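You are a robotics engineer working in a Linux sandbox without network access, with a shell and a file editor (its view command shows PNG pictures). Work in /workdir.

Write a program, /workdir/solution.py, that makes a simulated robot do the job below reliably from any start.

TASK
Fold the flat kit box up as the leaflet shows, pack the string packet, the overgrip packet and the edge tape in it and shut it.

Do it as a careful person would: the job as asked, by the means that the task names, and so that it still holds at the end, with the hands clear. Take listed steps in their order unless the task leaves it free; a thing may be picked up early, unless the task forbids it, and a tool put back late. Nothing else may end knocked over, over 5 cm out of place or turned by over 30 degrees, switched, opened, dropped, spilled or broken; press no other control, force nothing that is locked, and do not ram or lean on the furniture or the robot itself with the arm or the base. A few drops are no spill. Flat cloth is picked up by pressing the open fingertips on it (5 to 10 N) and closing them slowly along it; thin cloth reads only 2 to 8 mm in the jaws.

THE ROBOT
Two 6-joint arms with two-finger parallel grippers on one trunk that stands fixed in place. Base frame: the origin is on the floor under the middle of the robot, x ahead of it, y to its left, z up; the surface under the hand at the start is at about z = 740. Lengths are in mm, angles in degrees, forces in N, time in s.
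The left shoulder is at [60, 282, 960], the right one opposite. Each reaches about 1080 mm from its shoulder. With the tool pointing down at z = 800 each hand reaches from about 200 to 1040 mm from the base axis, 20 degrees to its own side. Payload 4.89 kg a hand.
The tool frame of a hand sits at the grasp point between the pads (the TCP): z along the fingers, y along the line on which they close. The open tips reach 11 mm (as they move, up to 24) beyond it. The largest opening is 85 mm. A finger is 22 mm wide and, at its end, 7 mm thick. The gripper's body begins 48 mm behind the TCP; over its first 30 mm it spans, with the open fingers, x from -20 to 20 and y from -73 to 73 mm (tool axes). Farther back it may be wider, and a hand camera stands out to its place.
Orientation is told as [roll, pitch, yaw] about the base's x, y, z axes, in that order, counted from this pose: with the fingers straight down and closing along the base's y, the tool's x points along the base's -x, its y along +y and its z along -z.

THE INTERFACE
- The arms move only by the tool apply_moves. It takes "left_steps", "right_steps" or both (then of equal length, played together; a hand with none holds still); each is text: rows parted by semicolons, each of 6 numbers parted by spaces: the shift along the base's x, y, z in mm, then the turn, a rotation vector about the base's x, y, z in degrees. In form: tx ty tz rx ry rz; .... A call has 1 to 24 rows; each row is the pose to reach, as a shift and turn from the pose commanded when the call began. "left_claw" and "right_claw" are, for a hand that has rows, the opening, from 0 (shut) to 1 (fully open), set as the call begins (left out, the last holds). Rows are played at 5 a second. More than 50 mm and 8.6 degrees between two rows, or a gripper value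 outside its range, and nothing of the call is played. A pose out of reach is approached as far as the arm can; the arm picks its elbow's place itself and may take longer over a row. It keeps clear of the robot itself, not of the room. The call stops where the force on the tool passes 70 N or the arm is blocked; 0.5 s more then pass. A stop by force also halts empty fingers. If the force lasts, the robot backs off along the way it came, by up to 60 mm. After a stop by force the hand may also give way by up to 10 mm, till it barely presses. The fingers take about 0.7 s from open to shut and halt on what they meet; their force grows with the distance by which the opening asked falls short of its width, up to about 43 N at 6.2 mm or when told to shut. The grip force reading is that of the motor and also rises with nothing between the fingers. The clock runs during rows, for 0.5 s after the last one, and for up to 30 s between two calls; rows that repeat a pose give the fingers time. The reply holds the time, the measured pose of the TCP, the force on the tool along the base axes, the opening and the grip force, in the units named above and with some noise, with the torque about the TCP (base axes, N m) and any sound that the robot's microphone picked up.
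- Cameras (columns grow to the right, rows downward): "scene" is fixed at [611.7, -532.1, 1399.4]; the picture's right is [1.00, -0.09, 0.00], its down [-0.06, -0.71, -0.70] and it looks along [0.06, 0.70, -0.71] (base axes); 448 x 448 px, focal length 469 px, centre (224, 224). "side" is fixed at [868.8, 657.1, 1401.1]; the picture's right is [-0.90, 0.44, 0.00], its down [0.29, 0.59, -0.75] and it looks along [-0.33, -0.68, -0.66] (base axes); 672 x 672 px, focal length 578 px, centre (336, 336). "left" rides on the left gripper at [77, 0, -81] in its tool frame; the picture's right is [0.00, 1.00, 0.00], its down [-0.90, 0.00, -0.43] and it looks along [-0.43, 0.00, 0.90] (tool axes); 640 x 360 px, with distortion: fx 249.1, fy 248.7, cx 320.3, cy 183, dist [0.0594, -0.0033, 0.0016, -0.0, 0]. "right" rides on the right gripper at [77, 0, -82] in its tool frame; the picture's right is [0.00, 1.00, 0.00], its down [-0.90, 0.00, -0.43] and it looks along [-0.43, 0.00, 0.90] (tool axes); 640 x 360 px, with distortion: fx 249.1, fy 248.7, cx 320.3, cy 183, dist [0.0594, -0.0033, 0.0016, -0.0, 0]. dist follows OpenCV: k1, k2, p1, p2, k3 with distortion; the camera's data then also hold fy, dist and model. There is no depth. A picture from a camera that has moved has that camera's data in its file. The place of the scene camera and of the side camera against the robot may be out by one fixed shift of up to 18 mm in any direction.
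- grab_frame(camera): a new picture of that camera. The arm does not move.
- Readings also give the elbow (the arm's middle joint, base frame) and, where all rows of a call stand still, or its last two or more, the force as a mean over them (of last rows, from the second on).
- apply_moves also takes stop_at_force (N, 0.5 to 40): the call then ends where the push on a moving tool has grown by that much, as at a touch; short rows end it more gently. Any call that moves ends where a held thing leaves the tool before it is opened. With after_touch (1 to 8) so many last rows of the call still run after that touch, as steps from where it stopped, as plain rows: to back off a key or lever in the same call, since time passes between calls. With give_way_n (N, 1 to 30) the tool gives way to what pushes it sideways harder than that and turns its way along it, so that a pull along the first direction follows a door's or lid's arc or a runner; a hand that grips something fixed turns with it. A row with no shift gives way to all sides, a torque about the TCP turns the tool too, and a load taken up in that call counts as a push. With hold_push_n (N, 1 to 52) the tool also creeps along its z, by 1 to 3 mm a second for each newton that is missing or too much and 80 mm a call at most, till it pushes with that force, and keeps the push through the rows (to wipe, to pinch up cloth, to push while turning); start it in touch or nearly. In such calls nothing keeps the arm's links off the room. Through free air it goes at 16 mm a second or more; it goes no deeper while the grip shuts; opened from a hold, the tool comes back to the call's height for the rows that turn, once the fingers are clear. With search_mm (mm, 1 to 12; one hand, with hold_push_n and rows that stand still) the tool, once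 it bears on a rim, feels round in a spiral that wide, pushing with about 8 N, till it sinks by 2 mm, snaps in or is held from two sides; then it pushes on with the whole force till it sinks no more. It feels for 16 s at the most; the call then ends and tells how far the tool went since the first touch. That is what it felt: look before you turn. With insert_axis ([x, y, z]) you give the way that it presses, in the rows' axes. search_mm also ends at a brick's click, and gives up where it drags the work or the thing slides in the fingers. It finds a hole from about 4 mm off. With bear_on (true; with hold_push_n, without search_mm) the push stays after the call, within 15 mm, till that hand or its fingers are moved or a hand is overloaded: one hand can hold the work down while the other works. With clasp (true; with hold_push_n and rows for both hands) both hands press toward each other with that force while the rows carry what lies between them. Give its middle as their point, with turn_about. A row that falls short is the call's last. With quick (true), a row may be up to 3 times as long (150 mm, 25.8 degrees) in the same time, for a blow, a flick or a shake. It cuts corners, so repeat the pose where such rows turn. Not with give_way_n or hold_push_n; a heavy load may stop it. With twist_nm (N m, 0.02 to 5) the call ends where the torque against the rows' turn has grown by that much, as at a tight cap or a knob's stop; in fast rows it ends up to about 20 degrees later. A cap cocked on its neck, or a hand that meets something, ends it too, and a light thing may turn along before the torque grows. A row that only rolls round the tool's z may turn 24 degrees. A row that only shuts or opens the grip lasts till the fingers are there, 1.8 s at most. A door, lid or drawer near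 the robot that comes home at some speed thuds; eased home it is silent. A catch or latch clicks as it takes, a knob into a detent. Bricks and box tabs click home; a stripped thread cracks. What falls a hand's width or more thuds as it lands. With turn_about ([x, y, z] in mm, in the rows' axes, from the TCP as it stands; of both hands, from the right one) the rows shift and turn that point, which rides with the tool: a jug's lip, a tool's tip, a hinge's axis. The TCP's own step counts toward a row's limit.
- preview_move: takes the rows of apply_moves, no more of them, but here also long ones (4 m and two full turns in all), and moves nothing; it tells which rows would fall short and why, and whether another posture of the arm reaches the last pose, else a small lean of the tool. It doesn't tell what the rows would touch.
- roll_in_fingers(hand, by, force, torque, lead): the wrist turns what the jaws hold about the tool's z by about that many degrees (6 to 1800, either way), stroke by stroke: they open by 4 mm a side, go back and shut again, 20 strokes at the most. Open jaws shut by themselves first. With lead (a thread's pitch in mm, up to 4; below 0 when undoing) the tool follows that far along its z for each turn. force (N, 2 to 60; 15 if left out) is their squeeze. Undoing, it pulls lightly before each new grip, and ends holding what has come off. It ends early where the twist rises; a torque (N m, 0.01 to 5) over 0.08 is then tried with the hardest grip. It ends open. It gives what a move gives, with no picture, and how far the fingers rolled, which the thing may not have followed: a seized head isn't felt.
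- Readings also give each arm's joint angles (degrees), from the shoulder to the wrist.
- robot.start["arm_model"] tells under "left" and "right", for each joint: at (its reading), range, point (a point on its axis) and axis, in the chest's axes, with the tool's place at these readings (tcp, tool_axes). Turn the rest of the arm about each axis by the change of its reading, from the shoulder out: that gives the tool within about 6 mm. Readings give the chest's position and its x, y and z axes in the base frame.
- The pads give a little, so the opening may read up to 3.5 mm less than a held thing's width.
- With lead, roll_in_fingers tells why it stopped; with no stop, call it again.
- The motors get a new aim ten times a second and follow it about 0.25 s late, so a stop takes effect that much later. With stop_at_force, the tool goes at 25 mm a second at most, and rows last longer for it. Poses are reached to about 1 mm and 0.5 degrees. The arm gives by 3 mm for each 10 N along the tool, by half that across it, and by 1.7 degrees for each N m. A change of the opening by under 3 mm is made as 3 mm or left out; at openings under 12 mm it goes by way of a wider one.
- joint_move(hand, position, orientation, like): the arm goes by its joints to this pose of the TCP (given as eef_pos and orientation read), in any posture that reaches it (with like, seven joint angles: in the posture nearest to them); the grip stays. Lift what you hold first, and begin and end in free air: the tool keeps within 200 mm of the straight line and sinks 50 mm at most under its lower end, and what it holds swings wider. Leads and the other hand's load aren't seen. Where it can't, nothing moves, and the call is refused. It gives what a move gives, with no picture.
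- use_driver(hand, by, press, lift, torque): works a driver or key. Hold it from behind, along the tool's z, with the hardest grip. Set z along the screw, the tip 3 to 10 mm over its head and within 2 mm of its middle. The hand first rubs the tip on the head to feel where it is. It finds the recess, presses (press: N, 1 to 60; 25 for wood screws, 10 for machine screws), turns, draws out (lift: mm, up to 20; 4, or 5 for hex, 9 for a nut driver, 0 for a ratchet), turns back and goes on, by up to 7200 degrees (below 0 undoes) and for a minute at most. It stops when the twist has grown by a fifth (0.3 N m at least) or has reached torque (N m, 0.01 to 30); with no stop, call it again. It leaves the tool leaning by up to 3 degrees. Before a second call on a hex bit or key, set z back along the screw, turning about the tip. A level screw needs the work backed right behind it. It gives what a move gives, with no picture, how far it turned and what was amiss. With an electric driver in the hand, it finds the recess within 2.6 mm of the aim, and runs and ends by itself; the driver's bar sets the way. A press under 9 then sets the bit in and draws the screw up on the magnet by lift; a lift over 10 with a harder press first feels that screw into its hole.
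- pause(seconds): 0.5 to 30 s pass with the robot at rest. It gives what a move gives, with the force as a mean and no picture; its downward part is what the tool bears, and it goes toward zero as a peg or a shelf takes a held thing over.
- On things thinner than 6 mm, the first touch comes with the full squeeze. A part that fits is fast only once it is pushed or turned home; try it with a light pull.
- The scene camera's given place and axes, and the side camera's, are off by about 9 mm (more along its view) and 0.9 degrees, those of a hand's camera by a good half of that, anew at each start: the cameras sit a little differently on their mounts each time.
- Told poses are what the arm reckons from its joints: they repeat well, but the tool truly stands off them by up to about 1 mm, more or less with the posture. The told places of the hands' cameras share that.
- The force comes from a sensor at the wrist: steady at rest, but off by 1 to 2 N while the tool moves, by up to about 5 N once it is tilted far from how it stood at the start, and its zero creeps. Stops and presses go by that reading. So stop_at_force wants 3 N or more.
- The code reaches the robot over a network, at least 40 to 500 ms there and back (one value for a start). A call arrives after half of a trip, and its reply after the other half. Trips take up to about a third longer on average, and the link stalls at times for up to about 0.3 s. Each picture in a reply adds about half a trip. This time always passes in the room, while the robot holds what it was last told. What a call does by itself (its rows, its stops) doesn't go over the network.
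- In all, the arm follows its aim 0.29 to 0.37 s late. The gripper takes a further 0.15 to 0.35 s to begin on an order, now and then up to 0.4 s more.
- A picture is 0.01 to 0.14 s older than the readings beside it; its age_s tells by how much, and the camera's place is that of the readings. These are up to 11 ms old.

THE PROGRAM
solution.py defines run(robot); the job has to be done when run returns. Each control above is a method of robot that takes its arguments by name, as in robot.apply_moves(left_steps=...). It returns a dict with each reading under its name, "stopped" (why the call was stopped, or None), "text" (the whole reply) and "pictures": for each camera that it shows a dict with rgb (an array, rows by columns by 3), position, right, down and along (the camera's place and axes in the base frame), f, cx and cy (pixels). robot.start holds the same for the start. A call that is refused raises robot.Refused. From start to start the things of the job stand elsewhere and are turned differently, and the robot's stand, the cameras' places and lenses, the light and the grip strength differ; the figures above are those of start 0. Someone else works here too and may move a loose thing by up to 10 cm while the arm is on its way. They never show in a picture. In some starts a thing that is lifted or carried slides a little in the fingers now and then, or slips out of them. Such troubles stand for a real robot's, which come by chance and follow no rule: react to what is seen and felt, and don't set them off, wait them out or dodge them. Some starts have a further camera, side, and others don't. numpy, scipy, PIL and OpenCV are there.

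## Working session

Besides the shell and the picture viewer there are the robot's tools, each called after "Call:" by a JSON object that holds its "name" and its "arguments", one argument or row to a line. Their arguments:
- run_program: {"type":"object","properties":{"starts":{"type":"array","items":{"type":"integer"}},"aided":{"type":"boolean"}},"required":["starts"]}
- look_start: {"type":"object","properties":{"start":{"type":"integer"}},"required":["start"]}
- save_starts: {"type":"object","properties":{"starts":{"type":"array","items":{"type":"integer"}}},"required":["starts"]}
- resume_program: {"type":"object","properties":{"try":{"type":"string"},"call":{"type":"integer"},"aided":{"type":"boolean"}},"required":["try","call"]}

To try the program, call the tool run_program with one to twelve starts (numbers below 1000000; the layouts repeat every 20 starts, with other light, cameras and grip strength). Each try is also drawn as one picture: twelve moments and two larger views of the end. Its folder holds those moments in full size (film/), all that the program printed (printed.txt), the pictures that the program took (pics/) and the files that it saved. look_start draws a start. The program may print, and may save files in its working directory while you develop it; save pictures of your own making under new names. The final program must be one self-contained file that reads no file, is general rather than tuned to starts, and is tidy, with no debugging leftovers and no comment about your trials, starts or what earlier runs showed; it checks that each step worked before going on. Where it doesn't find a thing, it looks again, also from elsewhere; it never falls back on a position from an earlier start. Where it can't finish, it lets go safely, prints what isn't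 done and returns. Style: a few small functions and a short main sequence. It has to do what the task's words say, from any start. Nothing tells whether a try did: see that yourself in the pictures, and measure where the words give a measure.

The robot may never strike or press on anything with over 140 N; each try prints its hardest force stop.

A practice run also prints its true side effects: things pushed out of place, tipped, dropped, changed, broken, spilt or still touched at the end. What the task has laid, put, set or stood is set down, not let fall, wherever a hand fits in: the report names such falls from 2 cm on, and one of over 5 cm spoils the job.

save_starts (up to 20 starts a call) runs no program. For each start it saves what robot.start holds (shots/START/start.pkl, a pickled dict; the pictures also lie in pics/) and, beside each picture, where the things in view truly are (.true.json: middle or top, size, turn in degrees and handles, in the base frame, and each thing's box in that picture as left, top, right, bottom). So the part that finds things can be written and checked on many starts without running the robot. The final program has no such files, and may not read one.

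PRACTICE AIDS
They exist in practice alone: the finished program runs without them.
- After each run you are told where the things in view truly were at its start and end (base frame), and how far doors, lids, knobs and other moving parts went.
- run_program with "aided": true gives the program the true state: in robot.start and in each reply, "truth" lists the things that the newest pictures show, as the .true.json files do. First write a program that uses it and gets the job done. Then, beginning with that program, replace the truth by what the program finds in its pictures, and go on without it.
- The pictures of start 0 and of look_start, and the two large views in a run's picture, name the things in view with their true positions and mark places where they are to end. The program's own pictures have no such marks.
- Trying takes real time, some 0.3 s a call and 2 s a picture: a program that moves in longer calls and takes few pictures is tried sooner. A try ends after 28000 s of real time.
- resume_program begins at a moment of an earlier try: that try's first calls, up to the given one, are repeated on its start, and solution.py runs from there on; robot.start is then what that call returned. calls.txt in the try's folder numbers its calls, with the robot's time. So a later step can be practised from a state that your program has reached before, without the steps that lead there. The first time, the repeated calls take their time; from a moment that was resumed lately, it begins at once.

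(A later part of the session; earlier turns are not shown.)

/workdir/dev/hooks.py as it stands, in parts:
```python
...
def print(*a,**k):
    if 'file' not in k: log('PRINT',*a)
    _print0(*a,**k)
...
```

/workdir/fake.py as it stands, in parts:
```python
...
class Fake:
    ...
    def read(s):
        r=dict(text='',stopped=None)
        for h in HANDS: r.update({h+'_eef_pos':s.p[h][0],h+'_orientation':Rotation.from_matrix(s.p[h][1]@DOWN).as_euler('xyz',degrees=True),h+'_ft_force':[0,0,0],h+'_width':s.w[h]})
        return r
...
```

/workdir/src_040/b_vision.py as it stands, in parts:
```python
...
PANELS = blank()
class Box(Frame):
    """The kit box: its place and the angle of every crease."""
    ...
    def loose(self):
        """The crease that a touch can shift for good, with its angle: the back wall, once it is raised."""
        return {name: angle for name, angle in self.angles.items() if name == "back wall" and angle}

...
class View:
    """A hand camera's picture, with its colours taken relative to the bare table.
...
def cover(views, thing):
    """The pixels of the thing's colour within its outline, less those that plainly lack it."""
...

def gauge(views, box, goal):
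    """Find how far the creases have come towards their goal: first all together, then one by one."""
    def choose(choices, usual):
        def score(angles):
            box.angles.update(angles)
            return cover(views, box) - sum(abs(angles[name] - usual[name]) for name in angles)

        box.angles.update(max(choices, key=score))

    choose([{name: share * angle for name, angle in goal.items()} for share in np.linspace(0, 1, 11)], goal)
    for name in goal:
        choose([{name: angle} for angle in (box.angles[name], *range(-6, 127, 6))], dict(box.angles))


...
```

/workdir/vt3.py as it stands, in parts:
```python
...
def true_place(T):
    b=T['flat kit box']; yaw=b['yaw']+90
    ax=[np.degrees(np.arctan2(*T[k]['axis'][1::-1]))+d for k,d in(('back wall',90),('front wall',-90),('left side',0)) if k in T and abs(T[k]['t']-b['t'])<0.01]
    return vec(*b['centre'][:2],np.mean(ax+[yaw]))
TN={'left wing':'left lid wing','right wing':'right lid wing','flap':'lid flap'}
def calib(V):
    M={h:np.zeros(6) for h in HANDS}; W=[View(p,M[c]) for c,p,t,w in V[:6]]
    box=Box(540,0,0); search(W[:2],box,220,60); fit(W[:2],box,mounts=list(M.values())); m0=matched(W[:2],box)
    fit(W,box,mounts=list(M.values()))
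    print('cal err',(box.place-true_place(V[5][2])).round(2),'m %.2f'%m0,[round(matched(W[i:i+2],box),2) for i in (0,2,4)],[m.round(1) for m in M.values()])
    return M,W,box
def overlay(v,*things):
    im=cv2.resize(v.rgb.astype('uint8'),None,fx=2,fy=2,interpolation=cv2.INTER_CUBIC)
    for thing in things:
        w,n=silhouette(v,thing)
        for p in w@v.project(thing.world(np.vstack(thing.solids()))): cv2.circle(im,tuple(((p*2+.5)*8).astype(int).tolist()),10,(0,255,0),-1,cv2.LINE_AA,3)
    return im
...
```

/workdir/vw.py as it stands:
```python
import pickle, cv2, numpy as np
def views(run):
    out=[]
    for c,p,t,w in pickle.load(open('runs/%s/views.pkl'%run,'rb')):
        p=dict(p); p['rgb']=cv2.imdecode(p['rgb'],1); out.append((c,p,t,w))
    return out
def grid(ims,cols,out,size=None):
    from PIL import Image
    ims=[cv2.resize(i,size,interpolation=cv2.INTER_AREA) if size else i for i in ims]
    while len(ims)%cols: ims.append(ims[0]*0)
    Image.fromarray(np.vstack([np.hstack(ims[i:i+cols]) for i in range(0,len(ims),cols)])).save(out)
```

```bash
cd /workdir && cat src/d_job.py; cat vt9.py; cat dev/r5.py; cat dev/hooks.py; ls runs | tail -20
```

```text
# ---------------------------------------------------------------- packing

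CARRY = 66
FLAT = 27


def surroundings(job):
    """Views of the box, then from one place after another beside it."""
    yield job.views
    table = Frame(*job.box.place[:2], 0)
    for ahead, aside, height in ((90, 270, 230), (0, 190, 290), (200, 280, 290), (60, 390, 290)):
        yield job.look({hand: table.pose(vec(ahead, SIGN[hand] * aside, height)) for hand in HANDS})


def hand_for(job, item):
    return "left" if job.box.local(item.origin)[1] > 0 else "right"


def drag_clear(job, item, level):
    """Draw the item away from the wall under the shut fingertips, so that it lies flat and free."""
    arms, box, hand = job.arms, job.box, hand_for(job, item)
    side, inside, point = SIGN[hand], box.contains(item.origin), box.local(item.origin) + level * Z
    attitude = lean(side * Y, 10 if inside else 25, -side * 90)
    by = box.axes @ ((item.slot / 2 - point) * [1, 1, 0] if inside else (side * 195 - point[1]) * Y)
    if inside:
        hold_front(job, OTHER[hand])
    arms.travel({hand: box.pose(point + 100 * attitude @ Z, attitude)}, jaws=0)
    arms.go(hand, box.pose(point + 45 * attitude @ Z, attitude), rest=0)
    arms.go(hand, box.pose(point - (level - 4) * attitude @ Z, attitude), step=3, rest=0, stop_at_force=3)
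    push = dict(hold_push_n=6, insert_axis=[0, 0, -1])
    arms.shift(hand, 0 * Z, rest=5, **push)
    arms.sync(hand)
    arms.shift(hand, by, step=2 if inside else 4, **push)
    arms.sync(hand)
    arms.shift(hand, 3 * Z - 6 * by / np.linalg.norm(by), step=3)
    arms.shift(hand, box.axes @ attitude @ (70 * Z), step=8)
    job.let_go()


def grip_pose(job, hand, item, z, back=0):
    yaw = -SIGN[hand] * 90 if item.round else (item.place[2] - job.box.place[2] + 90) % 180 - 90
    return Frame(*item.place[:2], job.box.place[2] + yaw).pose(vec(-back, 0, z), jaws=item.width)


def find_item(job, item):
    """Look for the item till a close look shows it lying still; returns the hand that is over it."""
    def sight(views, roughly):
        return spot(views, item) or roughly and glimpse(views, item, job.box)

    for views in surroundings(job):
        if not sight(views, True):
            continue
        hand = hand_for(job, item)
        with suppress(Failed):
            job.arms.travel({hand: grip_pose(job, hand, item, 190), OTHER[hand]: job.post(OTHER[hand])}, jaws=85)
            for back in (0, 45, 0, 90):
                before = item.origin
                job.arms.travel({hand: grip_pose(job, hand, item, 95, back)})
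                if sight([job.view(hand)], item.round) and np.linalg.norm(item.origin - before) < 15:
                    return hand
        job.let_go()
    raise Failed("the %s is nowhere to be seen" % item.name)


def take(job, hand, item):
    """Grip the item across its width and lift it over the height of the walls."""
    arms, in_box = job.arms, job.box.contains(item.origin)

    def grip(z):
        return grip_pose(job, hand, item, z)

    arms.go(hand, grip(CARRY), jaws=item.width + (9 if in_box else 22), rest=3)
    arms.go(hand, grip(11 if in_box else 6), step=5, stop_at_force=6)
    if arms.height(hand) > (35 if in_box else 15):
        raise Failed("the fingers came down on something")
    arms.shift(hand, 0 * Z, jaws=item.width - 5, rest=4)
    if not -3.5 < arms.jaws(hand) - item.width < 1.5:
        raise Failed("the %s is not between the fingers" % item.name)
    arms.carrier = hand
    arms.go(hand, grip(CARRY), step=15, rest=0)


def stow(job, hand, item):
    """Carry the item over the side, clear of the lid, and set it down in its slot by feel."""
    arms, box = job.arms, job.box
    attitude = turn(Z, -SIGN[hand] * 90 * item.round)

    def over(point, z, nudge=0):
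        return box.pose(point + attitude @ vec(nudge, 0, z), attitude, item.width)

    beside = vec(item.slot[0], np.clip(box.local(item.origin)[1], -180, 180), 0)
    arms.go(hand, over(beside, CARRY), over(item.slot, CARRY), step=25, rest=2)
    if job.box_moved(OTHER[hand]):
        arms.go(hand, over(item.slot, CARRY), step=25, rest=2)
    for nudge in (0, 4, -4, 8, -8):
        arms.go(hand, over(item.slot, CARRY if nudge == 0 else height + 8, nudge), step=5, rest=0)
        arms.go(hand, over(item.slot, 4, nudge), step=3.5, rest=0, stop_at_force=4)
        height = arms.height(hand)
        if height < 21:
            break
    arms.carrier = None
    arms.release(hand, item.width + 6)
    if height > 21:
        raise Failed("the %s rests on something" % item.name)


def pack(job, item):
    """Whatever lies against the box is first drawn clear, and so is a packet in it that can't be gripped."""
    item.tries += 1
    level = glimpse(job.views, item, job.box)
    awkward = not item.round and (level > FLAT or item.tries > 2)
    if level and (awkward or not job.box.contains(item.origin)):
        drag_clear(job, item, level)
        job.survey({})
    hand = find_item(job, item)
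    take(job, hand, item)
    stow(job, hand, item)


def is_packed(job, item):
    """Seen lying flat in its slot, which is clear of where the wings and the flap come down."""
    if glimpse(job.views, item, job.box) > FLAT or not spot(job.views, item, floor=3):
        return False
    askew = 0 if item.round else (item.place[2] - job.box.place[2] + 90) % 180 - 90
    return abs(askew) < 10 and np.all(np.abs(job.box.local(item.origin) - item.slot)[:2] < (14, 8))


def all_packed(job, items):
    return all(is_packed(job, item) for item in items)


def repack(job, items):
    """Put back the first item that has been pushed out of its slot meanwhile, if any."""
    for item in items:
        if not is_packed(job, item):
            return pack(job, item)


# ---------------------------------------------------------------- the job

class Job:
    """The arms, what is known of the box and the cameras, and the ways of looking."""

    def __init__(self, robot):
        self.robot, self.arms = robot, Arms(robot)
        self.mounts = {hand: np.zeros(6) for hand in HANDS}
        self.box = None
        self.views = []

    def view(self, hand):
        return View(self.robot.grab_frame(camera=hand)["pictures"][hand], self.mounts[hand])

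    def look(self, poses):
        self.arms.travel(poses, jaws=85)
        return [self.view(hand) for hand in poses]

    def post(self, hand):
        """The pose from which a hand's camera sees the whole box."""
        side = SIGN[hand]
        return self.box.pose(vec(50, side * 110, 190), lean(side * Y, 20, -side * 90), 85)

    def find_box(self):
        """Find the flat blank and use it, seen from three sides, to true up both cameras."""
        for ahead, aside in ((480, 130), (560, 200), (420, 260), (640, 130)):
            views = self.look({hand: Frame(ahead, SIGN[hand] * aside, 0).pose(290 * Z, jaws=85) for hand in HANDS})
            self.box = box = Box(ahead + 60, 0, 0)
            search(views, box, 220, 60)
            fit(views, box, mounts=list(self.mounts.values()))
            if matched(views, box) < 0.3:
                continue
            views += self.look({hand: box.pose(vec(0, SIGN[hand] * 115, 190), lean(X, 10, SIGN[hand] * 20), 85)
                                for hand in HANDS})
            self.views = self.look({hand: self.post(hand) for hand in HANDS})
            fit(views + self.views, box, mounts=list(self.mounts.values()))
            if min(matched(views[:2], box), matched(views[2:], box), matched(self.views, box)) > 0.35:
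                return
            self.mounts = {hand: np.zeros(6) for hand in HANDS}
        raise Failed("the flat box is nowhere to be seen")

    def survey(self, goal):
        """Look at the box from both sides for its place and for the creases that have this goal."""
        box, before, goal = self.box, dict(self.box.angles), {**self.box.loose(), **goal}
        for retry in range(4):
            place = box.place.copy()
            self.views = views = self.look({hand: self.post(hand) for hand in HANDS})
            for span, angles in ((0, goal), (130, goal), (130, before), (260, before)):
                box.place = place.copy()
                box.angles.update(angles)
                if span:
                    search(views, box, span, 40)
                fit(views, box)
                gauge(views, box, goal)
                fit(views, box, list(goal))
                if matched(views, box) > 0.55:
                    break
            else:
                box.place = place + 60 * turn(Z, 120 * retry) @ X
                continue
            if np.linalg.norm(box.place - place) < 25:
                return
        raise Failed("the box is lost from sight")

    def box_moved(self, hand):
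        """Whether the box has left its place, by one look from a hand at its post; if so, follow it."""
        views, place = [self.view(hand)], self.box.place.copy()
        fit(views, self.box, list(self.box.loose()))
        if matched(views, self.box) < 0.4:
            gauge(views, self.box, self.box.loose())
            search(views, self.box, 130, 40)
            fit(views, self.box, list(self.box.loose()))
        if np.linalg.norm(self.box.place - place) > 4:
            return True
        self.box.place = place
        return False

    def check_box(self, hand):
        if self.box_moved(hand):
            raise Failed("the box has been moved")

    def let_go(self):
        """Set down what is carried, loosen any grip and take the hands up, the one that holds down last."""
        arms = self.arms
        arms.sync(*HANDS)
        hand, arms.carrier = arms.carrier, None
        if hand:
            arms.touch_down(hand, arms.height(hand) - 4)
        for hand in sorted(HANDS, key=lambda hand: arms.force(hand)[2]):
            height = arms.height(hand)
            if height < 160:
                if arms.force(hand)[2] < 15:
                    arms.shift(hand, 0 * Z, jaws=arms.jaws(hand) + 10, rest=3)
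                arms.sync(hand)
                arms.lift(hand, 190 - height)


Step = namedtuple("Step", "name action subject goal check", defaults=[lambda job, subject: True])


def is_shut(job, hand):
    return job.box.angles["back wall"] + job.box.angles["lid"] > 174


def plan(box):
    """The steps, each with the angles at which its creases should come to rest."""
    (x, y, yaw), items = box.place, kit()
    front_hand = "left" if yaw < np.degrees(np.arctan2(y, x)) / 2 else "right"
    lid_hand = "left" if box.world(240 * X)[1] > 0 else "right"
    front = {"front wall": 89, "wall top": 79, "inner wall": 100, "left side": 88, "right side": 88}
    shut = {"back wall": 87, "lid": 91, "flap": 88, "left wing": 90, "right wing": 90}
    return [
        *[Step("raise the %s side" % hand, fold_side, hand, {hand + " side": 77}) for hand in HANDS],
        *[Step("fold the %s ears in" % hand, fold_ears, hand, {hand + " front ear": 87, hand + " back ear": 87})
          for hand in HANDS],
        Step("roll the front wall and lock its tabs", fold_front, front_hand, front),
        Step("draw the box nearer", draw_nearer, lid_hand, {}),
        *[Step("fold the %s wing" % hand, fold_wing, hand, {hand + " wing": 93}) for hand in HANDS],
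        Step("fold the flap", fold_flap, lid_hand, {"flap": 65}),
        Step("raise the back wall", raise_back, lid_hand, {"back wall": 35}),
        *[Step("pack the " + item.name, pack, item, {}, is_packed) for item in items],
        Step("see that all three lie flat in the box", repack, items, {}, all_packed),
        Step("shut the lid", shut_lid, lid_hand, shut, is_shut),
    ]


def carry_out(job, step):
    """Do a step, and do it again while the cameras show that it has not worked."""
    for _ in range(6):
        try:
            step.action(job, step.subject)
            smooth = True
        except Failed as trouble:
            print("Trouble with '%s': %s" % (step.name, trouble))
            job.let_go()
            smooth = False
        job.survey(step.goal)
        folded = all(job.box.angles[name] > 0.7 * angle for name, angle in step.goal.items())
        if (smooth or step.goal) and folded and step.check(job, step.subject):
            return
    raise Failed("could not " + step.name)


def run(robot):
    job, steps = Job(robot), None
    try:
        job.find_box()
        steps = plan(job.box)
        while steps:
            carry_out(job, steps[0])
            steps.pop(0)
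        print("The box is folded, packed and shut.")
    except (Failed, robot.Refused) as trouble:
        print("Giving up: %s. Not done: %s." % (trouble, "; ".join(s.name for s in steps) if steps else "all of it"))
        with suppress(Failed, robot.Refused):
            job.let_go()
from vt3 import *
V=views('042_start65'); M={'left': vec(0.753, -1.018, 7.572, 0.19, -0.583, 0.196), 'right': vec(-2.168, 5.002, 4.946, -0.513, -0.157, 0.244)}
idx=[i for i,v in enumerate(V) if 'survey' in v[3] and v[0]=='left']
i=idx[2]; vs=[View(p,M[c]) for c,p,_,_ in V[i:i+2]]; box=Box(603.3,5,13.5); st=plan(box)
for s in st[:4]: box.angles.update(s.goal)
goal=st[4].goal
for sh in np.linspace(0,1,11):
    box.angles.update({k:sh*a for k,a in goal.items()}); print(round(sh,1),cover(vs,box))
box.angles.update({'left side':80,'right side':78,'front wall':0,'wall top':0})
for a in range(0,100,12): box.angles['inner wall']=a; print('IW',a,cover(vs,box))
box.angles['inner wall']=0
grid([overlay(vs[0],box),overlay(vs[1],box)]+[cv2.resize(np.uint8(np.dstack([(v.mask(box.colour)+1)*120]*3)),None,fx=2,fy=2) for v in vs],2,'/tmp/g.png',(800,450))
def _run(robot):
    job=Job(robot); job.mounts={'left': vec(0.753, -1.018, 7.572, 0.19, -0.583, 0.196), 'right': vec(-2.168, 5.002, 4.946, -0.513, -0.157, 0.244)}
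    job.box=Box(591.07, 6.19, 13.96); steps=plan(job.box)
    for s in steps[:4]: job.box.angles.update(s.goal)
    job.survey(steps[3].goal)
    hold_flat(job,'left',48,10,tilt=17,jaws=32,force=45); slide_blank(job.arms,job.box,'left',-4*X); job.let_go(); job.survey({})
    with suppress(Failed):
        carry_out(job,steps[4]); carry_out(job,steps[5]); carry_out(job,steps[5])

# ================= development hooks =================
import sys, json, pickle
_log=open('log.txt','w')
def log(*a): print(*a,file=_log,flush=True)
SH={'left side':'LS','right side':'RS','left front ear':'LFE','right front ear':'RFE','left back ear':'LBE','right back ear':'RBE','front wall':'FW','wall top':'WT','inner wall':'IW','back wall':'BW','lid':'LID','left lid wing':'LW','right lid wing':'RW','lid flap':'FL'}
DEV=dict(truth={},prev={},job=None,rows=[],views=[])
class Spy:
    def __init__(s,robot): s.r=robot; s.Refused=robot.Refused; s.start=robot.start; s.note(robot.start)
    def __getattr__(s,k):
        def call(**kw):
            r=getattr(s.r,k)(**kw); s.note(r)
            if k=='grab_frame': DEV['views'].append((kw['camera'],r['pictures'][kw['camera']],{n:dict(t) for n,t in DEV['truth'].items()},where()))
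            pre=r.get('text','').split('time_s')[0].strip()
            if k=='apply_moves' and pre and not (r['stopped'] and 'stop_at_force' in kw) and 'hold_push_n' not in kw: log('   NOTE',pre[:230].replace('\n',' '))
            if 'heard' in r.get('text',''): log('   HEARD',r['text'].split('heard')[1][:40].split('\n')[0])
            return r
        return call
    def note(s,r):
        DEV['fresh']=set()
        for t in r.get('truth') or []:
            n=t['name'].replace('flat kit box ',''); DEV['truth'][n]=dict(t,t=r.get('time_s',DEV.get('t',0))); DEV['fresh'].add(n)
        DEV['t']=r.get('time_s',DEV.get('t',0))
def where():
    f=sys._getframe(1); names=[]
    while f:
        n=f.f_code.co_name
        if n not in('go','shift','move','_move','travel','call','where','<lambda>','hover','look','view','<listcomp>','_rows','_go','_survey','release','carry_out','run','_run') and f.f_globals is globals(): names.append(n)
        f=f.f_back
    return '<'.join(names[:2])
def true_place():
    T=DEV['truth']; b=T['flat kit box']; yaw=b['yaw']+90
    ax=[np.degrees(np.arctan2(*T[k]['axis'][1::-1]))+d for k,d in(('back wall',90),('front wall',-90),('left side',0)) if k in T and abs(T[k]['t']-b['t'])<0.01]
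    return vec(*b['centre'][:2],np.mean(ax+[yaw]))
_move0=Arms.move; _rows0=Arms.rows
def _rows(s,paths,step):
    rows=_rows0(s,paths,step); job=DEV['job']
    if job is not None and getattr(job,'box',None) is not None: DEV['rows'].append((where(),job.box.place.copy(),rows,dict(s.aim),{h:s.jaws(h) for h in HANDS}))
    return rows
def _move(s,paths,*a,**kw):
    try: return _move0(s,paths,*a,**kw)
    finally:
        job=DEV['job']; box=getattr(job,'box',None) or Frame(0,0,0); f=lambda v:'('+' '.join('%.1f'%x for x in v)+')'
        txt=' '.join('%s%s F%s w%.0f'%(h[0],f(box.local(s.pose(h)[0]+tip_reach(s.jaws(h))*s.pose(h)[1][:,2])),f(box.axes.T@s.force(h)),s.jaws(h)) for h in paths)
        T,P=DEV['truth'],DEV['prev']; ch=[]
        for k,v in SH.items():
            if k in DEV['fresh'] and abs(T[k]['now']-P.get(k,0))>1.4: P[k]=T[k]['now']; ch.append('%s=%.0f'%(v,P[k]))
        if 'flat kit box' in DEV['fresh']:
            p=true_place()
            if np.abs(p-P.get('box',0)).max()>1.4: P['box']=p; ch.append('box'+f(p))
        for k in ('string packet','overgrip packet','edge tape'):
            if k in DEV['fresh']:
                p=vec(*T[k]['centre'])
                if np.abs(p-P.get(k,0)).max()>2.5: P[k]=p; ch.append(k[:3]+f(box.local(p))+'y%.0f'%(T[k]['yaw']+90-box.place[2]))
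        log('%s t%.0f %s | %s'%(where(),s.reading['time_s'],txt,' '.join(ch)))
Arms.move=_move; Arms.rows=_rows
TN={'left wing':'left lid wing','right wing':'right lid wing','flap':'lid flap'}
_survey0=Job.survey; _carry0=carry_out; _spot0=spot; _print0=print
def _survey(s,goal):
    try: _survey0(s,goal)
    finally:
        T=DEV['truth']; d=s.box.place-true_place()
        log('SURVEY t%.0f'%DEV['t'],s.box.place.round(1),'err',(s.box.axes[:2,:2].T@d[:2]).round(1),d[2].round(1),'m %.2f'%matched(s.views,s.box),' '.join('%s=%.0f/%.0f'%(SH[TN.get(c,c)],s.box.angles[c],T.get(TN.get(c,c),{'now':-99})['now']) for c in {**s.box.loose(),**goal}))
Job.survey=_survey
def carry_out(job,step): log('=====',step.action.__name__,getattr(step.subject,'name',step.subject)); _carry0(job,step)
def spot(views,item,floor=0):
    r=_spot0(views,item,floor); t=DEV['truth'].get(item.name)
    log('   SPOT',item.name[:3],r,*(((item.place[:2]-t['centre'][:2]).round(1),'%.1f'%((item.place[2]-t['yaw'])%180-90),'z',t['centre'][2],'local',DEV['job'].box.local(item.origin)[:2].round(1)) if r and t else ()))
    return r
_glimpse0=glimpse
def glimpse(views,item,box):
    r=_glimpse0(views,item,box); t=DEV['truth'].get(item.name)
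    if r and t: log('   GLIMPSE',item.name[:3],r,(item.place[:2]-t['centre'][:2]).round(1),'z',t['centre'][2],'local',box.local(item.origin)[:2].round(1))
    return r
def print(*a,**k):
    if 'file' not in k: log('PRINT',*a)
    _print0(*a,**k)
_init0=Job.__init__
def _init(s,*a): DEV['job']=s; _init0(s,*a)
Job.__init__=_init
_run=run
def run(robot):
    try: _run(Spy(robot))
    finally:
        pickle.dump(DEV['rows'],open('rows.pkl','wb'))
        pickle.dump([(c,{k:(cv2.imencode('.png',v)[1] if k=='rgb' else v) for k,v in p.items()},t,w) for c,p,t,w in DEV['views']],open('views.pkl','wb'))
034_start55
035_start40
036_start40
037_start40
038_start40
039_start40
040_start60
040_start61
040_start62
040_start63
040_start64
040_start65
040_start66
040_start67
040_start68
040_start69
040_start70
040_start71
041_start65
042_start65
```

```bash
cd /workdir && cat vt3.py; echo ------; cat vt6.py; echo ------; cat vt8.py; echo -----; cat mk2; ls runs/034_start40 runs/042_start65; nproc
```

```text
from vw import *
import time,sys
exec(''.join(open('src/%s.py'%f).read() for f in ('a_motion','b_vision','c_steps','d_job')))
def true_place(T):
    b=T['flat kit box']; yaw=b['yaw']+90
    ax=[np.degrees(np.arctan2(*T[k]['axis'][1::-1]))+d for k,d in(('back wall',90),('front wall',-90),('left side',0)) if k in T and abs(T[k]['t']-b['t'])<0.01]
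    return vec(*b['centre'][:2],np.mean(ax+[yaw]))
TN={'left wing':'left lid wing','right wing':'right lid wing','flap':'lid flap'}
def calib(V):
    M={h:np.zeros(6) for h in HANDS}; W=[View(p,M[c]) for c,p,t,w in V[:6]]
    box=Box(540,0,0); search(W[:2],box,220,60); fit(W[:2],box,mounts=list(M.values())); m0=matched(W[:2],box)
    fit(W,box,mounts=list(M.values()))
    print('cal err',(box.place-true_place(V[5][2])).round(2),'m %.2f'%m0,[round(matched(W[i:i+2],box),2) for i in (0,2,4)],[m.round(1) for m in M.values()])
    return M,W,box
def overlay(v,*things):
    im=cv2.resize(v.rgb.astype('uint8'),None,fx=2,fy=2,interpolation=cv2.INTER_CUBIC)
    for thing in things:
        w,n=silhouette(v,thing)
        for p in w@v.project(thing.world(np.vstack(thing.solids()))): cv2.circle(im,tuple(((p*2+.5)*8).astype(int).tolist()),10,(0,255,0),-1,cv2.LINE_AA,3)
    return im
if __name__=='__main__':
  for run in sys.argv[1:]:
    V=views(run); M,W,box=calib(V); P=plan(box); G=[s.goal for s in P[:11]+P[-1:]]
    S=[v for v in V[6:] if 'survey' in v[3]]
    for k,(a,b) in enumerate(zip(S[::2],S[1::2])):
        t=time.time(); W=[View(p,M[c]) for c,p,_,_ in (a,b)]; T=b[2]
        if k==5: box.place[:2]-=45*box.axes[:2,0]
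        box.angles.update(G[k]); cr=list(G[k])
        fit(W,box); gauge(W,box,G[k]); fit(W,box,cr)
        d=box.place-true_place(T); m=matched(W,box); p=box.place.copy(); ms=[]
        for dd in ((30,0,0),(0,30,0)): box.place=p+np.array([*(box.axes@dd)[:2],0]); fit(W,box); ms.append('%.2f(%.0f)'%(matched(W,box),np.linalg.norm(box.place-p)))
        box.place=p
        print(k,'err',(box.axes[:2,:2].T@d[:2]).round(1),d[2].round(2),'m %.2f'%m,[round(matched([w],box),2) for w in W],ms,'t%.1f'%(time.time()-t),' '.join('%s %.0f/%.0f'%(c,box.angles[c],T.get(TN.get(c,c),{'now':-99})['now']) for c in cr))
    for it in kit():
        for i,(c,p,T,w) in enumerate(V):
            if i>7 and i not in (34,35,36,37): continue
            W=[View(p,M[c])]
            if spot(W,it): t=T[it.name]; print('  ',it.name,i,(it.place[:2]-t['centre'][:2]).round(1),'%.1f'%((it.place[2]-t['yaw'])%180-90),'m %.2f'%matched(W,it))
------
from vt3 import *
for run in sys.argv[1:]:
    V=views(run)
    if run[:3] in('032','033','034'): M,W,box=calib(V); V=V[32:]
    else: M={'left': vec(-4.05, 1.25, -3.67, -0.11, -0.1, 0.19), 'right': vec(-3.35, -2.64, -3.83, -0.12, -0.15, -0.34)}
    S=[v for v in V if 'survey' in v[3]]
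    for it in kit():
        out=[]
        for a,b in zip(S[::2],S[1::2]):
            T=b[2]; box=Box(*true_place(T)); t=T.get(it.name)
            if t is None or T['lid']['now']>50: continue
            lv=glimpse([View(p,M[c]) for c,p,_,_ in (a,b)],it,box); tl=box.local(vec(*t['centre']))
            if lv or abs(tl[1])<160: out.append('v%.0f,z%.0f:L%d'%(tl[1],tl[2],lv)+('(%.0f,%.0f)'%tuple((box.local(it.origin)-tl)[:2]) if lv else ''))
        if out: print(' ',it.name[:3],' '.join(out))
------
from vt3 import *
import types,glob,os
from multiprocessing import Pool
def one(run):
    V=views(run); 
    import io,contextlib
    with contextlib.redirect_stdout(io.StringIO()): M,W,box=calib(V)
    idx=[i for i,v in enumerate(V) if 'survey' in v[3] and v[0]=='left' and v[2]['lid']['now']<50 and v[2]['back wall']['now']>20]
    out=[]
    for i in idx:
        T=V[i+1][2]; job=types.SimpleNamespace(box=Box(*true_place(T)),views=[View(p,M[c]) for c,p,_,_ in V[i:i+2]])
        s=''
        for it in kit():
            t=T.get(it.name); truth=t is not None and np.abs(job.box.local(vec(*t['centre']))-it.slot)[:2].max()<6
            r=is_packed(job,it); s+=('P' if r else '.') if r==truth else ('!' if truth else '?')
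        out.append(s)
    return run+' '+' '.join(out)
runs=[os.path.basename(r) for r in sorted(glob.glob('runs/03[34]_*'))]
with Pool(4) as p: print('\n'.join(p.map(one,runs)))
-----
#!/bin/bash
cd /workdir; cat "$@" > solution.py; python3 -c "import ast;ast.parse(open('solution.py').read())"
runs/034_start40:
calls.txt
film
film.png
log.txt
pics
printed.txt
rows.pkl
solution.py
views.pkl

runs/042_start65:
calls.txt
film
film.png
log.txt
pics
printed.txt
rows.pkl
solution.py
views.pkl
2
```

```bash
cd /workdir; ls runs/*/views.pkl
```

```text
runs/030_start10/views.pkl
runs/030_start13/views.pkl
runs/030_start6/views.pkl
runs/031_start13/views.pkl
runs/032_start22/views.pkl
runs/032_start26/views.pkl
runs/032_start28/views.pkl
runs/032_start33/views.pkl
runs/032_start34/views.pkl
runs/032_start35/views.pkl
runs/033_start21/views.pkl
runs/033_start23/views.pkl
runs/033_start24/views.pkl
runs/033_start25/views.pkl
runs/033_start27/views.pkl
runs/033_start29/views.pkl
runs/033_start31/views.pkl
runs/033_start32/views.pkl
runs/033_start36/views.pkl
runs/033_start37/views.pkl
runs/033_start38/views.pkl
runs/033_start39/views.pkl
runs/034_start40/views.pkl
runs/034_start42/views.pkl
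runs/034_start46/views.pkl
runs/034_start48/views.pkl
runs/034_start50/views.pkl
runs/034_start53/views.pkl
runs/034_start54/views.pkl
runs/034_start55/views.pkl
runs/035_start40/views.pkl
runs/036_start40/views.pkl
runs/037_start40/views.pkl
runs/038_start40/views.pkl
runs/039_start40/views.pkl
runs/041_start65/views.pkl
runs/042_start65/views.pkl
```

```bash
cd /workdir && python3 - <<'EOF'
p='src/b_vision.py'; s=open(p).read()
s=s.replace('''def gauge(views, box, goal):
    """Find how far the creases have come towards their goal: first all together, then one by one."""''','''def gauge(views, box, before, goal):
    """Find how far the creases have come towards their goal: first all together, then one by one."""''')
s=s.replace('''    choose([{name: share * angle for name, angle in goal.items()} for share in np.linspace(0, 1, 11)], goal)
''','''    choose([{name: before[name] + share * (angle - before[name]) for name, angle in goal.items()}
            for share in np.linspace(0, 1, 11)], goal)
''')
open(p,'w').write(s)
p='src/d_job.py'; s=open(p).read()
s=s.replace("gauge(views, box, goal)","gauge(views, box, before, goal)")
s=s.replace("gauge(views, self.box, self.box.loose())","gauge(views, self.box, self.box.angles, self.box.loose())")
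open(p,'w').write(s)
EOF
cat > vt10.py <<'EOF'
"""Replay surveys: for each step, (a) the state after it, (b) the state before it (step did nothing)."""
import sys,os,types,io,contextlib,glob
SRC=os.environ.get('SRC','src')
from vt3 import views,true_place,TN,np
import vt3
G={}
exec(''.join(open('%s/%s.py'%(SRC,f)).read() for f in ('a_motion','b_vision','c_steps','d_job')),G)
from multiprocessing import Pool
def one(run):
    with contextlib.redirect_stdout(io.StringIO()):
        V=views(run); M,W,box0=vt3.calib(V)
    box=G['Box'](*box0.place); P=G['plan'](box)
    S=[V[4],V[5]]+[v for v in V[6:] if 'survey' in v[3]]
    S=list(zip(S[::2],S[1::2])); out=[]
    def survey(pair,before,goal,place):
        job=types.SimpleNamespace(box=G['Box'](*place)); job.box.angles.update(before)
        vs=[G['View'](p,M[c]) for c,p,_,_ in pair]; job.look=lambda poses:vs; job.post=lambda h:None
        try: G['Job'].survey(job,goal)
        except G['Failed']: return None
        return job.box
    def tr(pair): return {n:pair[1][2].get(TN.get(n,n),{'now':0})['now'] for n in G['PANELS']}
    for step in P[:10]+P[-1:]:
        if not step.goal: continue
        key=[n for n in step.goal if not (n.endswith('side') and len(step.goal)>1)]
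        key=['lid'] if 'lid' in key else key
        k=next((i for i,p in enumerate(S) if all(tr(p)[n]>0.7*step.goal[n] for n in key)),None)
        if not k: out.append(step.name+' none'); continue
        before=tr(S[k-1])
        for tag,pair in (('done',S[k]),('not',S[k-1])):
            b=survey(pair,before,step.goal,true_place(pair[1][2])+[1,1,0.3])
            if b is None: out.append('%s %s LOST'%(step.name,tag)); continue
            t=tr(pair); bad={n:(round(b.angles[n]),round(t[n])) for n in step.goal if abs(b.angles[n]-t[n])>12}
            folded=all(b.angles[n]>0.7*a for n,a in step.goal.items())
            if bad or folded!=(tag=='done'): out.append('%s [%s] %s %s'%(step.name[:18],tag,'WRONG' if folded!=(tag=='done') else '',bad))
    return run+'\n   '+'\n   '.join(out)
if __name__=='__main__':
    runs=[os.path.basename(r) for a in sys.argv[1:] for r in sorted(glob.glob('runs/'+a))]
    with Pool(2) as p: print('\n'.join(p.map(one,runs)))
EOF
export OMP_NUM_THREADS=1; time SRC=src_040 python3 vt10.py '034_*' ; echo ======== NEW; time SRC=src python3 vt10.py '034_*'
```

```text
034_start40
   raise the left sid [done]  {'left side': (60, 76)}
   raise the right si [done]  {'right side': (63, 76)}
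   roll the front wal [not]  {'inner wall': (75, 0)}
   shut the lid [not]  {'left wing': (21, 93)}
034_start42
   raise the left sid [done]  {'left side': (59, 78)}
   raise the right si [done]  {'right side': (64, 78)}
   fold the left ears [not]  {'left back ear': (-24, -8)}
   roll the front wal [done]  {'wall top': (80, 92), 'inner wall': (100, 87)}
   roll the front wal [not]  {'inner wall': (73, 0)}
   shut the lid [not]  {'left wing': (19, 94)}
034_start46
   raise the left sid [done]  {'left side': (62, 78)}
   roll the front wal [not]  {'inner wall': (80, 0)}
   shut the lid [not]  {'left wing': (16, 94), 'right wing': (19, 93)}
034_start48
   raise the left sid [done]  {'left side': (58, 78)}
   roll the front wal [done]  {'wall top': (66, 86)}
   roll the front wal [not]  {'inner wall': (80, 0)}
034_start50
   raise the left sid [done]  {'left side': (63, 79)}
   roll the front wal [not]  {'inner wall': (74, 0)}
   shut the lid none
034_start53
   raise the left sid [done]  {'left side': (62, 77)}
   raise the right si [done] WRONG {'right side': (37, 77)}
   roll the front wal [not]  {'inner wall': (69, 0)}
034_start54
   raise the left sid [done]  {'left side': (61, 78)}
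   roll the front wal [not]  {'inner wall': (70, 0)}
   shut the lid [not]  {'left wing': (15, 95)}
034_start55
   raise the left sid [done]  {'left side': (61, 76)}
   roll the front wal [not]  {'inner wall': (71, 0)}
   shut the lid [not]  {'left wing': (18, 93)}
======== NEW
034_start40
   raise the left sid [done]  {'left side': (60, 76)}
   raise the right si [done]  {'right side': (63, 76)}
034_start42
   raise the left sid [done]  {'left side': (59, 78)}
   raise the right si [done]  {'right side': (64, 78)}
   fold the left ears [not]  {'left back ear': (-21, -8)}
   roll the front wal [done]  {'wall top': (80, 92), 'inner wall': (100, 87)}
034_start46
   raise the left sid [done]  {'left side': (62, 78)}
034_start48
   raise the left sid [done]  {'left side': (58, 78)}
   roll the front wal [done]  {'wall top': (66, 86)}
034_start50
   raise the left sid [done]  {'left side': (63, 79)}
   shut the lid none
034_start53
   raise the left sid [done]  {'left side': (62, 77)}
   raise the right si [done] WRONG {'right side': (37, 77)}
034_start54
   raise the left sid [done]  {'left side': (61, 78)}
034_start55
   raise the left sid [done]  {'left side': (61, 76)}
real	0m48.479s
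user	1m32.387s
sys	0m1.902s

real	0m53.030s
user	1m39.572s
sys	0m1.510s
```

```bash
cd /workdir && grep -h SURVEY runs/03[234]_*/log.txt | grep -E "m [0-9.]+ (LS|RS)=[0-9/]+$" | awk '{print $NF, $(NF-1)}' | tr '\n' ';' ; echo; grep SURVEY runs/034_start53/log.txt | head -5
```

```text
LS=59/78 0.87;RS=77/78 0.82;LS=63/77 0.91;RS=35/77 0.74;RS=81/82 0.83;LS=62/77 0.87;RS=65/77 0.85;LS=61/79 0.89;RS=79/79 0.84;LS=63/77 0.91;RS=77/78 0.85;LS=59/77 0.83;RS=37/77 0.67;RS=82/82 0.76;LS=57/78 0.83;RS=79/78 0.79;LS=59/77 0.86;RS=78/77 0.80;LS=62/77 0.88;RS=38/77 0.72;RS=80/82 0.83;LS=57/77 0.80;RS=38/77 0.64;RS=81/82 0.76;LS=58/77 0.83;RS=77/77 0.78;LS=60/78 0.87;RS=78/77 0.84;LS=58/78 0.86;RS=78/78 0.78;LS=63/79 0.90;RS=79/78 0.88;LS=62/77 0.89;RS=38/77 0.74;RS=82/82 0.84;LS=59/77 0.82;RS=77/77 0.74;LS=58/78 0.88;RS=37/78 0.72;RS=66/84 0.82;LS=63/78 0.90;RS=67/78 0.86;LS=60/76 0.86;RS=63/76 0.83;LS=59/78 0.90;RS=75/78 0.82;LS=62/78 0.89;RS=65/77 0.87;LS=58/78 0.87;RS=78/79 0.83;LS=63/79 0.88;RS=80/78 0.81;LS=62/77 0.90;RS=37/77 0.74;RS=81/82 0.86;LS=61/78 0.89;RS=65/77 0.86;LS=61/76 0.82;RS=76/76 0.78;
SURVEY t61 [ 6.344e+02  5.310e+01 -1.000e-01] err [-0.6  0.1] -0.1 m 0.90 LS=62/77
SURVEY t114 [6.338e+02 5.310e+01 1.000e-01] err [-1.2  0.1] 0.1 m 0.74 RS=37/77
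SURVEY t150 [635.8  53.2  -0. ] err [-0.2  0.2] -0.0 m 0.86 RS=81/82
SURVEY t205 [ 6.361e+02  5.340e+01 -1.000e-01] err [-0.9  0.4] -0.1 m 0.89 LFE=89/88 LBE=90/88
SURVEY t259 [ 6.363e+02  5.330e+01 -1.000e-01] err [-0.7  0.3] -0.1 m 0.91 RFE=90/89 RBE=91/88
```

```bash
cd /workdir && cat > vt11.py <<'EOF'
from vt3 import *
V=views('034_start53'); M,W,box=calib(V)
S=[v for v in V[6:] if 'survey' in v[3]]; S=list(zip(S[::2],S[1::2]))
pair=S[1]; vs=[View(p,M[c]) for c,p,_,_ in pair]; T=pair[1][2]
print({n:round(T.get(TN.get(n,n),{'now':0})['now']) for n in PANELS})
box=Box(*true_place(T))
for n in PANELS: box.angles[n]=T.get(TN.get(n,n),{'now':0})['now']
ims=[overlay(vs[0],box),overlay(vs[1],box)]
for ls in (77,62):
  box.angles['left side']=ls
  for n in PANELS:
    if 'ear' in n and ls==62: box.angles[n]=0
  print(ls,[(a,[int(cover([v],box)) for v in vs]) for a in range(0,110,8) if not box.angles.update({'right side':a})])
box.angles['right side']=37
ims+=[overlay(vs[0],box),overlay(vs[1],box)]
grid(ims,2,'/tmp/g.png',(800,450))
EOF
python3 vt11.py
```

```text
cal err [-1.06  0.26  0.03] m 0.92 [0.92, 0.65, 0.99] [array([ 1.2,  6.1, -3. , -0. , -0.1,  0.3]), array([ 3.6, -1.5,  1.9,  0.3, -0.8, -0. ])]
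{'floor': 0, 'front wall': 0, 'wall top': 0, 'inner wall': 0, 'back wall': 0, 'lid': 0, 'flap': 0, 'left side': 77, 'left front ear': -8, 'left back ear': -8, 'left wing': 0, 'left tab': 0, 'right side': 77, 'right front ear': -8, 'right back ear': -7, 'right wing': 0, 'right tab': 0}
77 [(0, [45183, 36096]), (8, [45543, 36501]), (16, [45898, 37209]), (24, [46203, 38112]), (32, [46407, 39342]), (40, [46363, 40738]), (48, [46257, 42417]), (56, [46224, 44117]), (64, [46221, 45777]), (72, [46310, 46080]), (80, [46433, 46202]), (88, [46265, 46264]), (96, [46001, 46289]), (104, [45610, 46334])]
62 [(0, [45265, 35938]), (8, [45608, 36441]), (16, [45965, 37183]), (24, [46239, 38245]), (32, [46412, 39514]), (40, [46304, 41006]), (48, [46173, 42721]), (56, [46146, 44518]), (64, [46132, 46082]), (72, [46242, 46041]), (80, [46346, 46017]), (88, [46111, 46000]), (96, [45827, 45973]), (104, [45449, 45972])]
```

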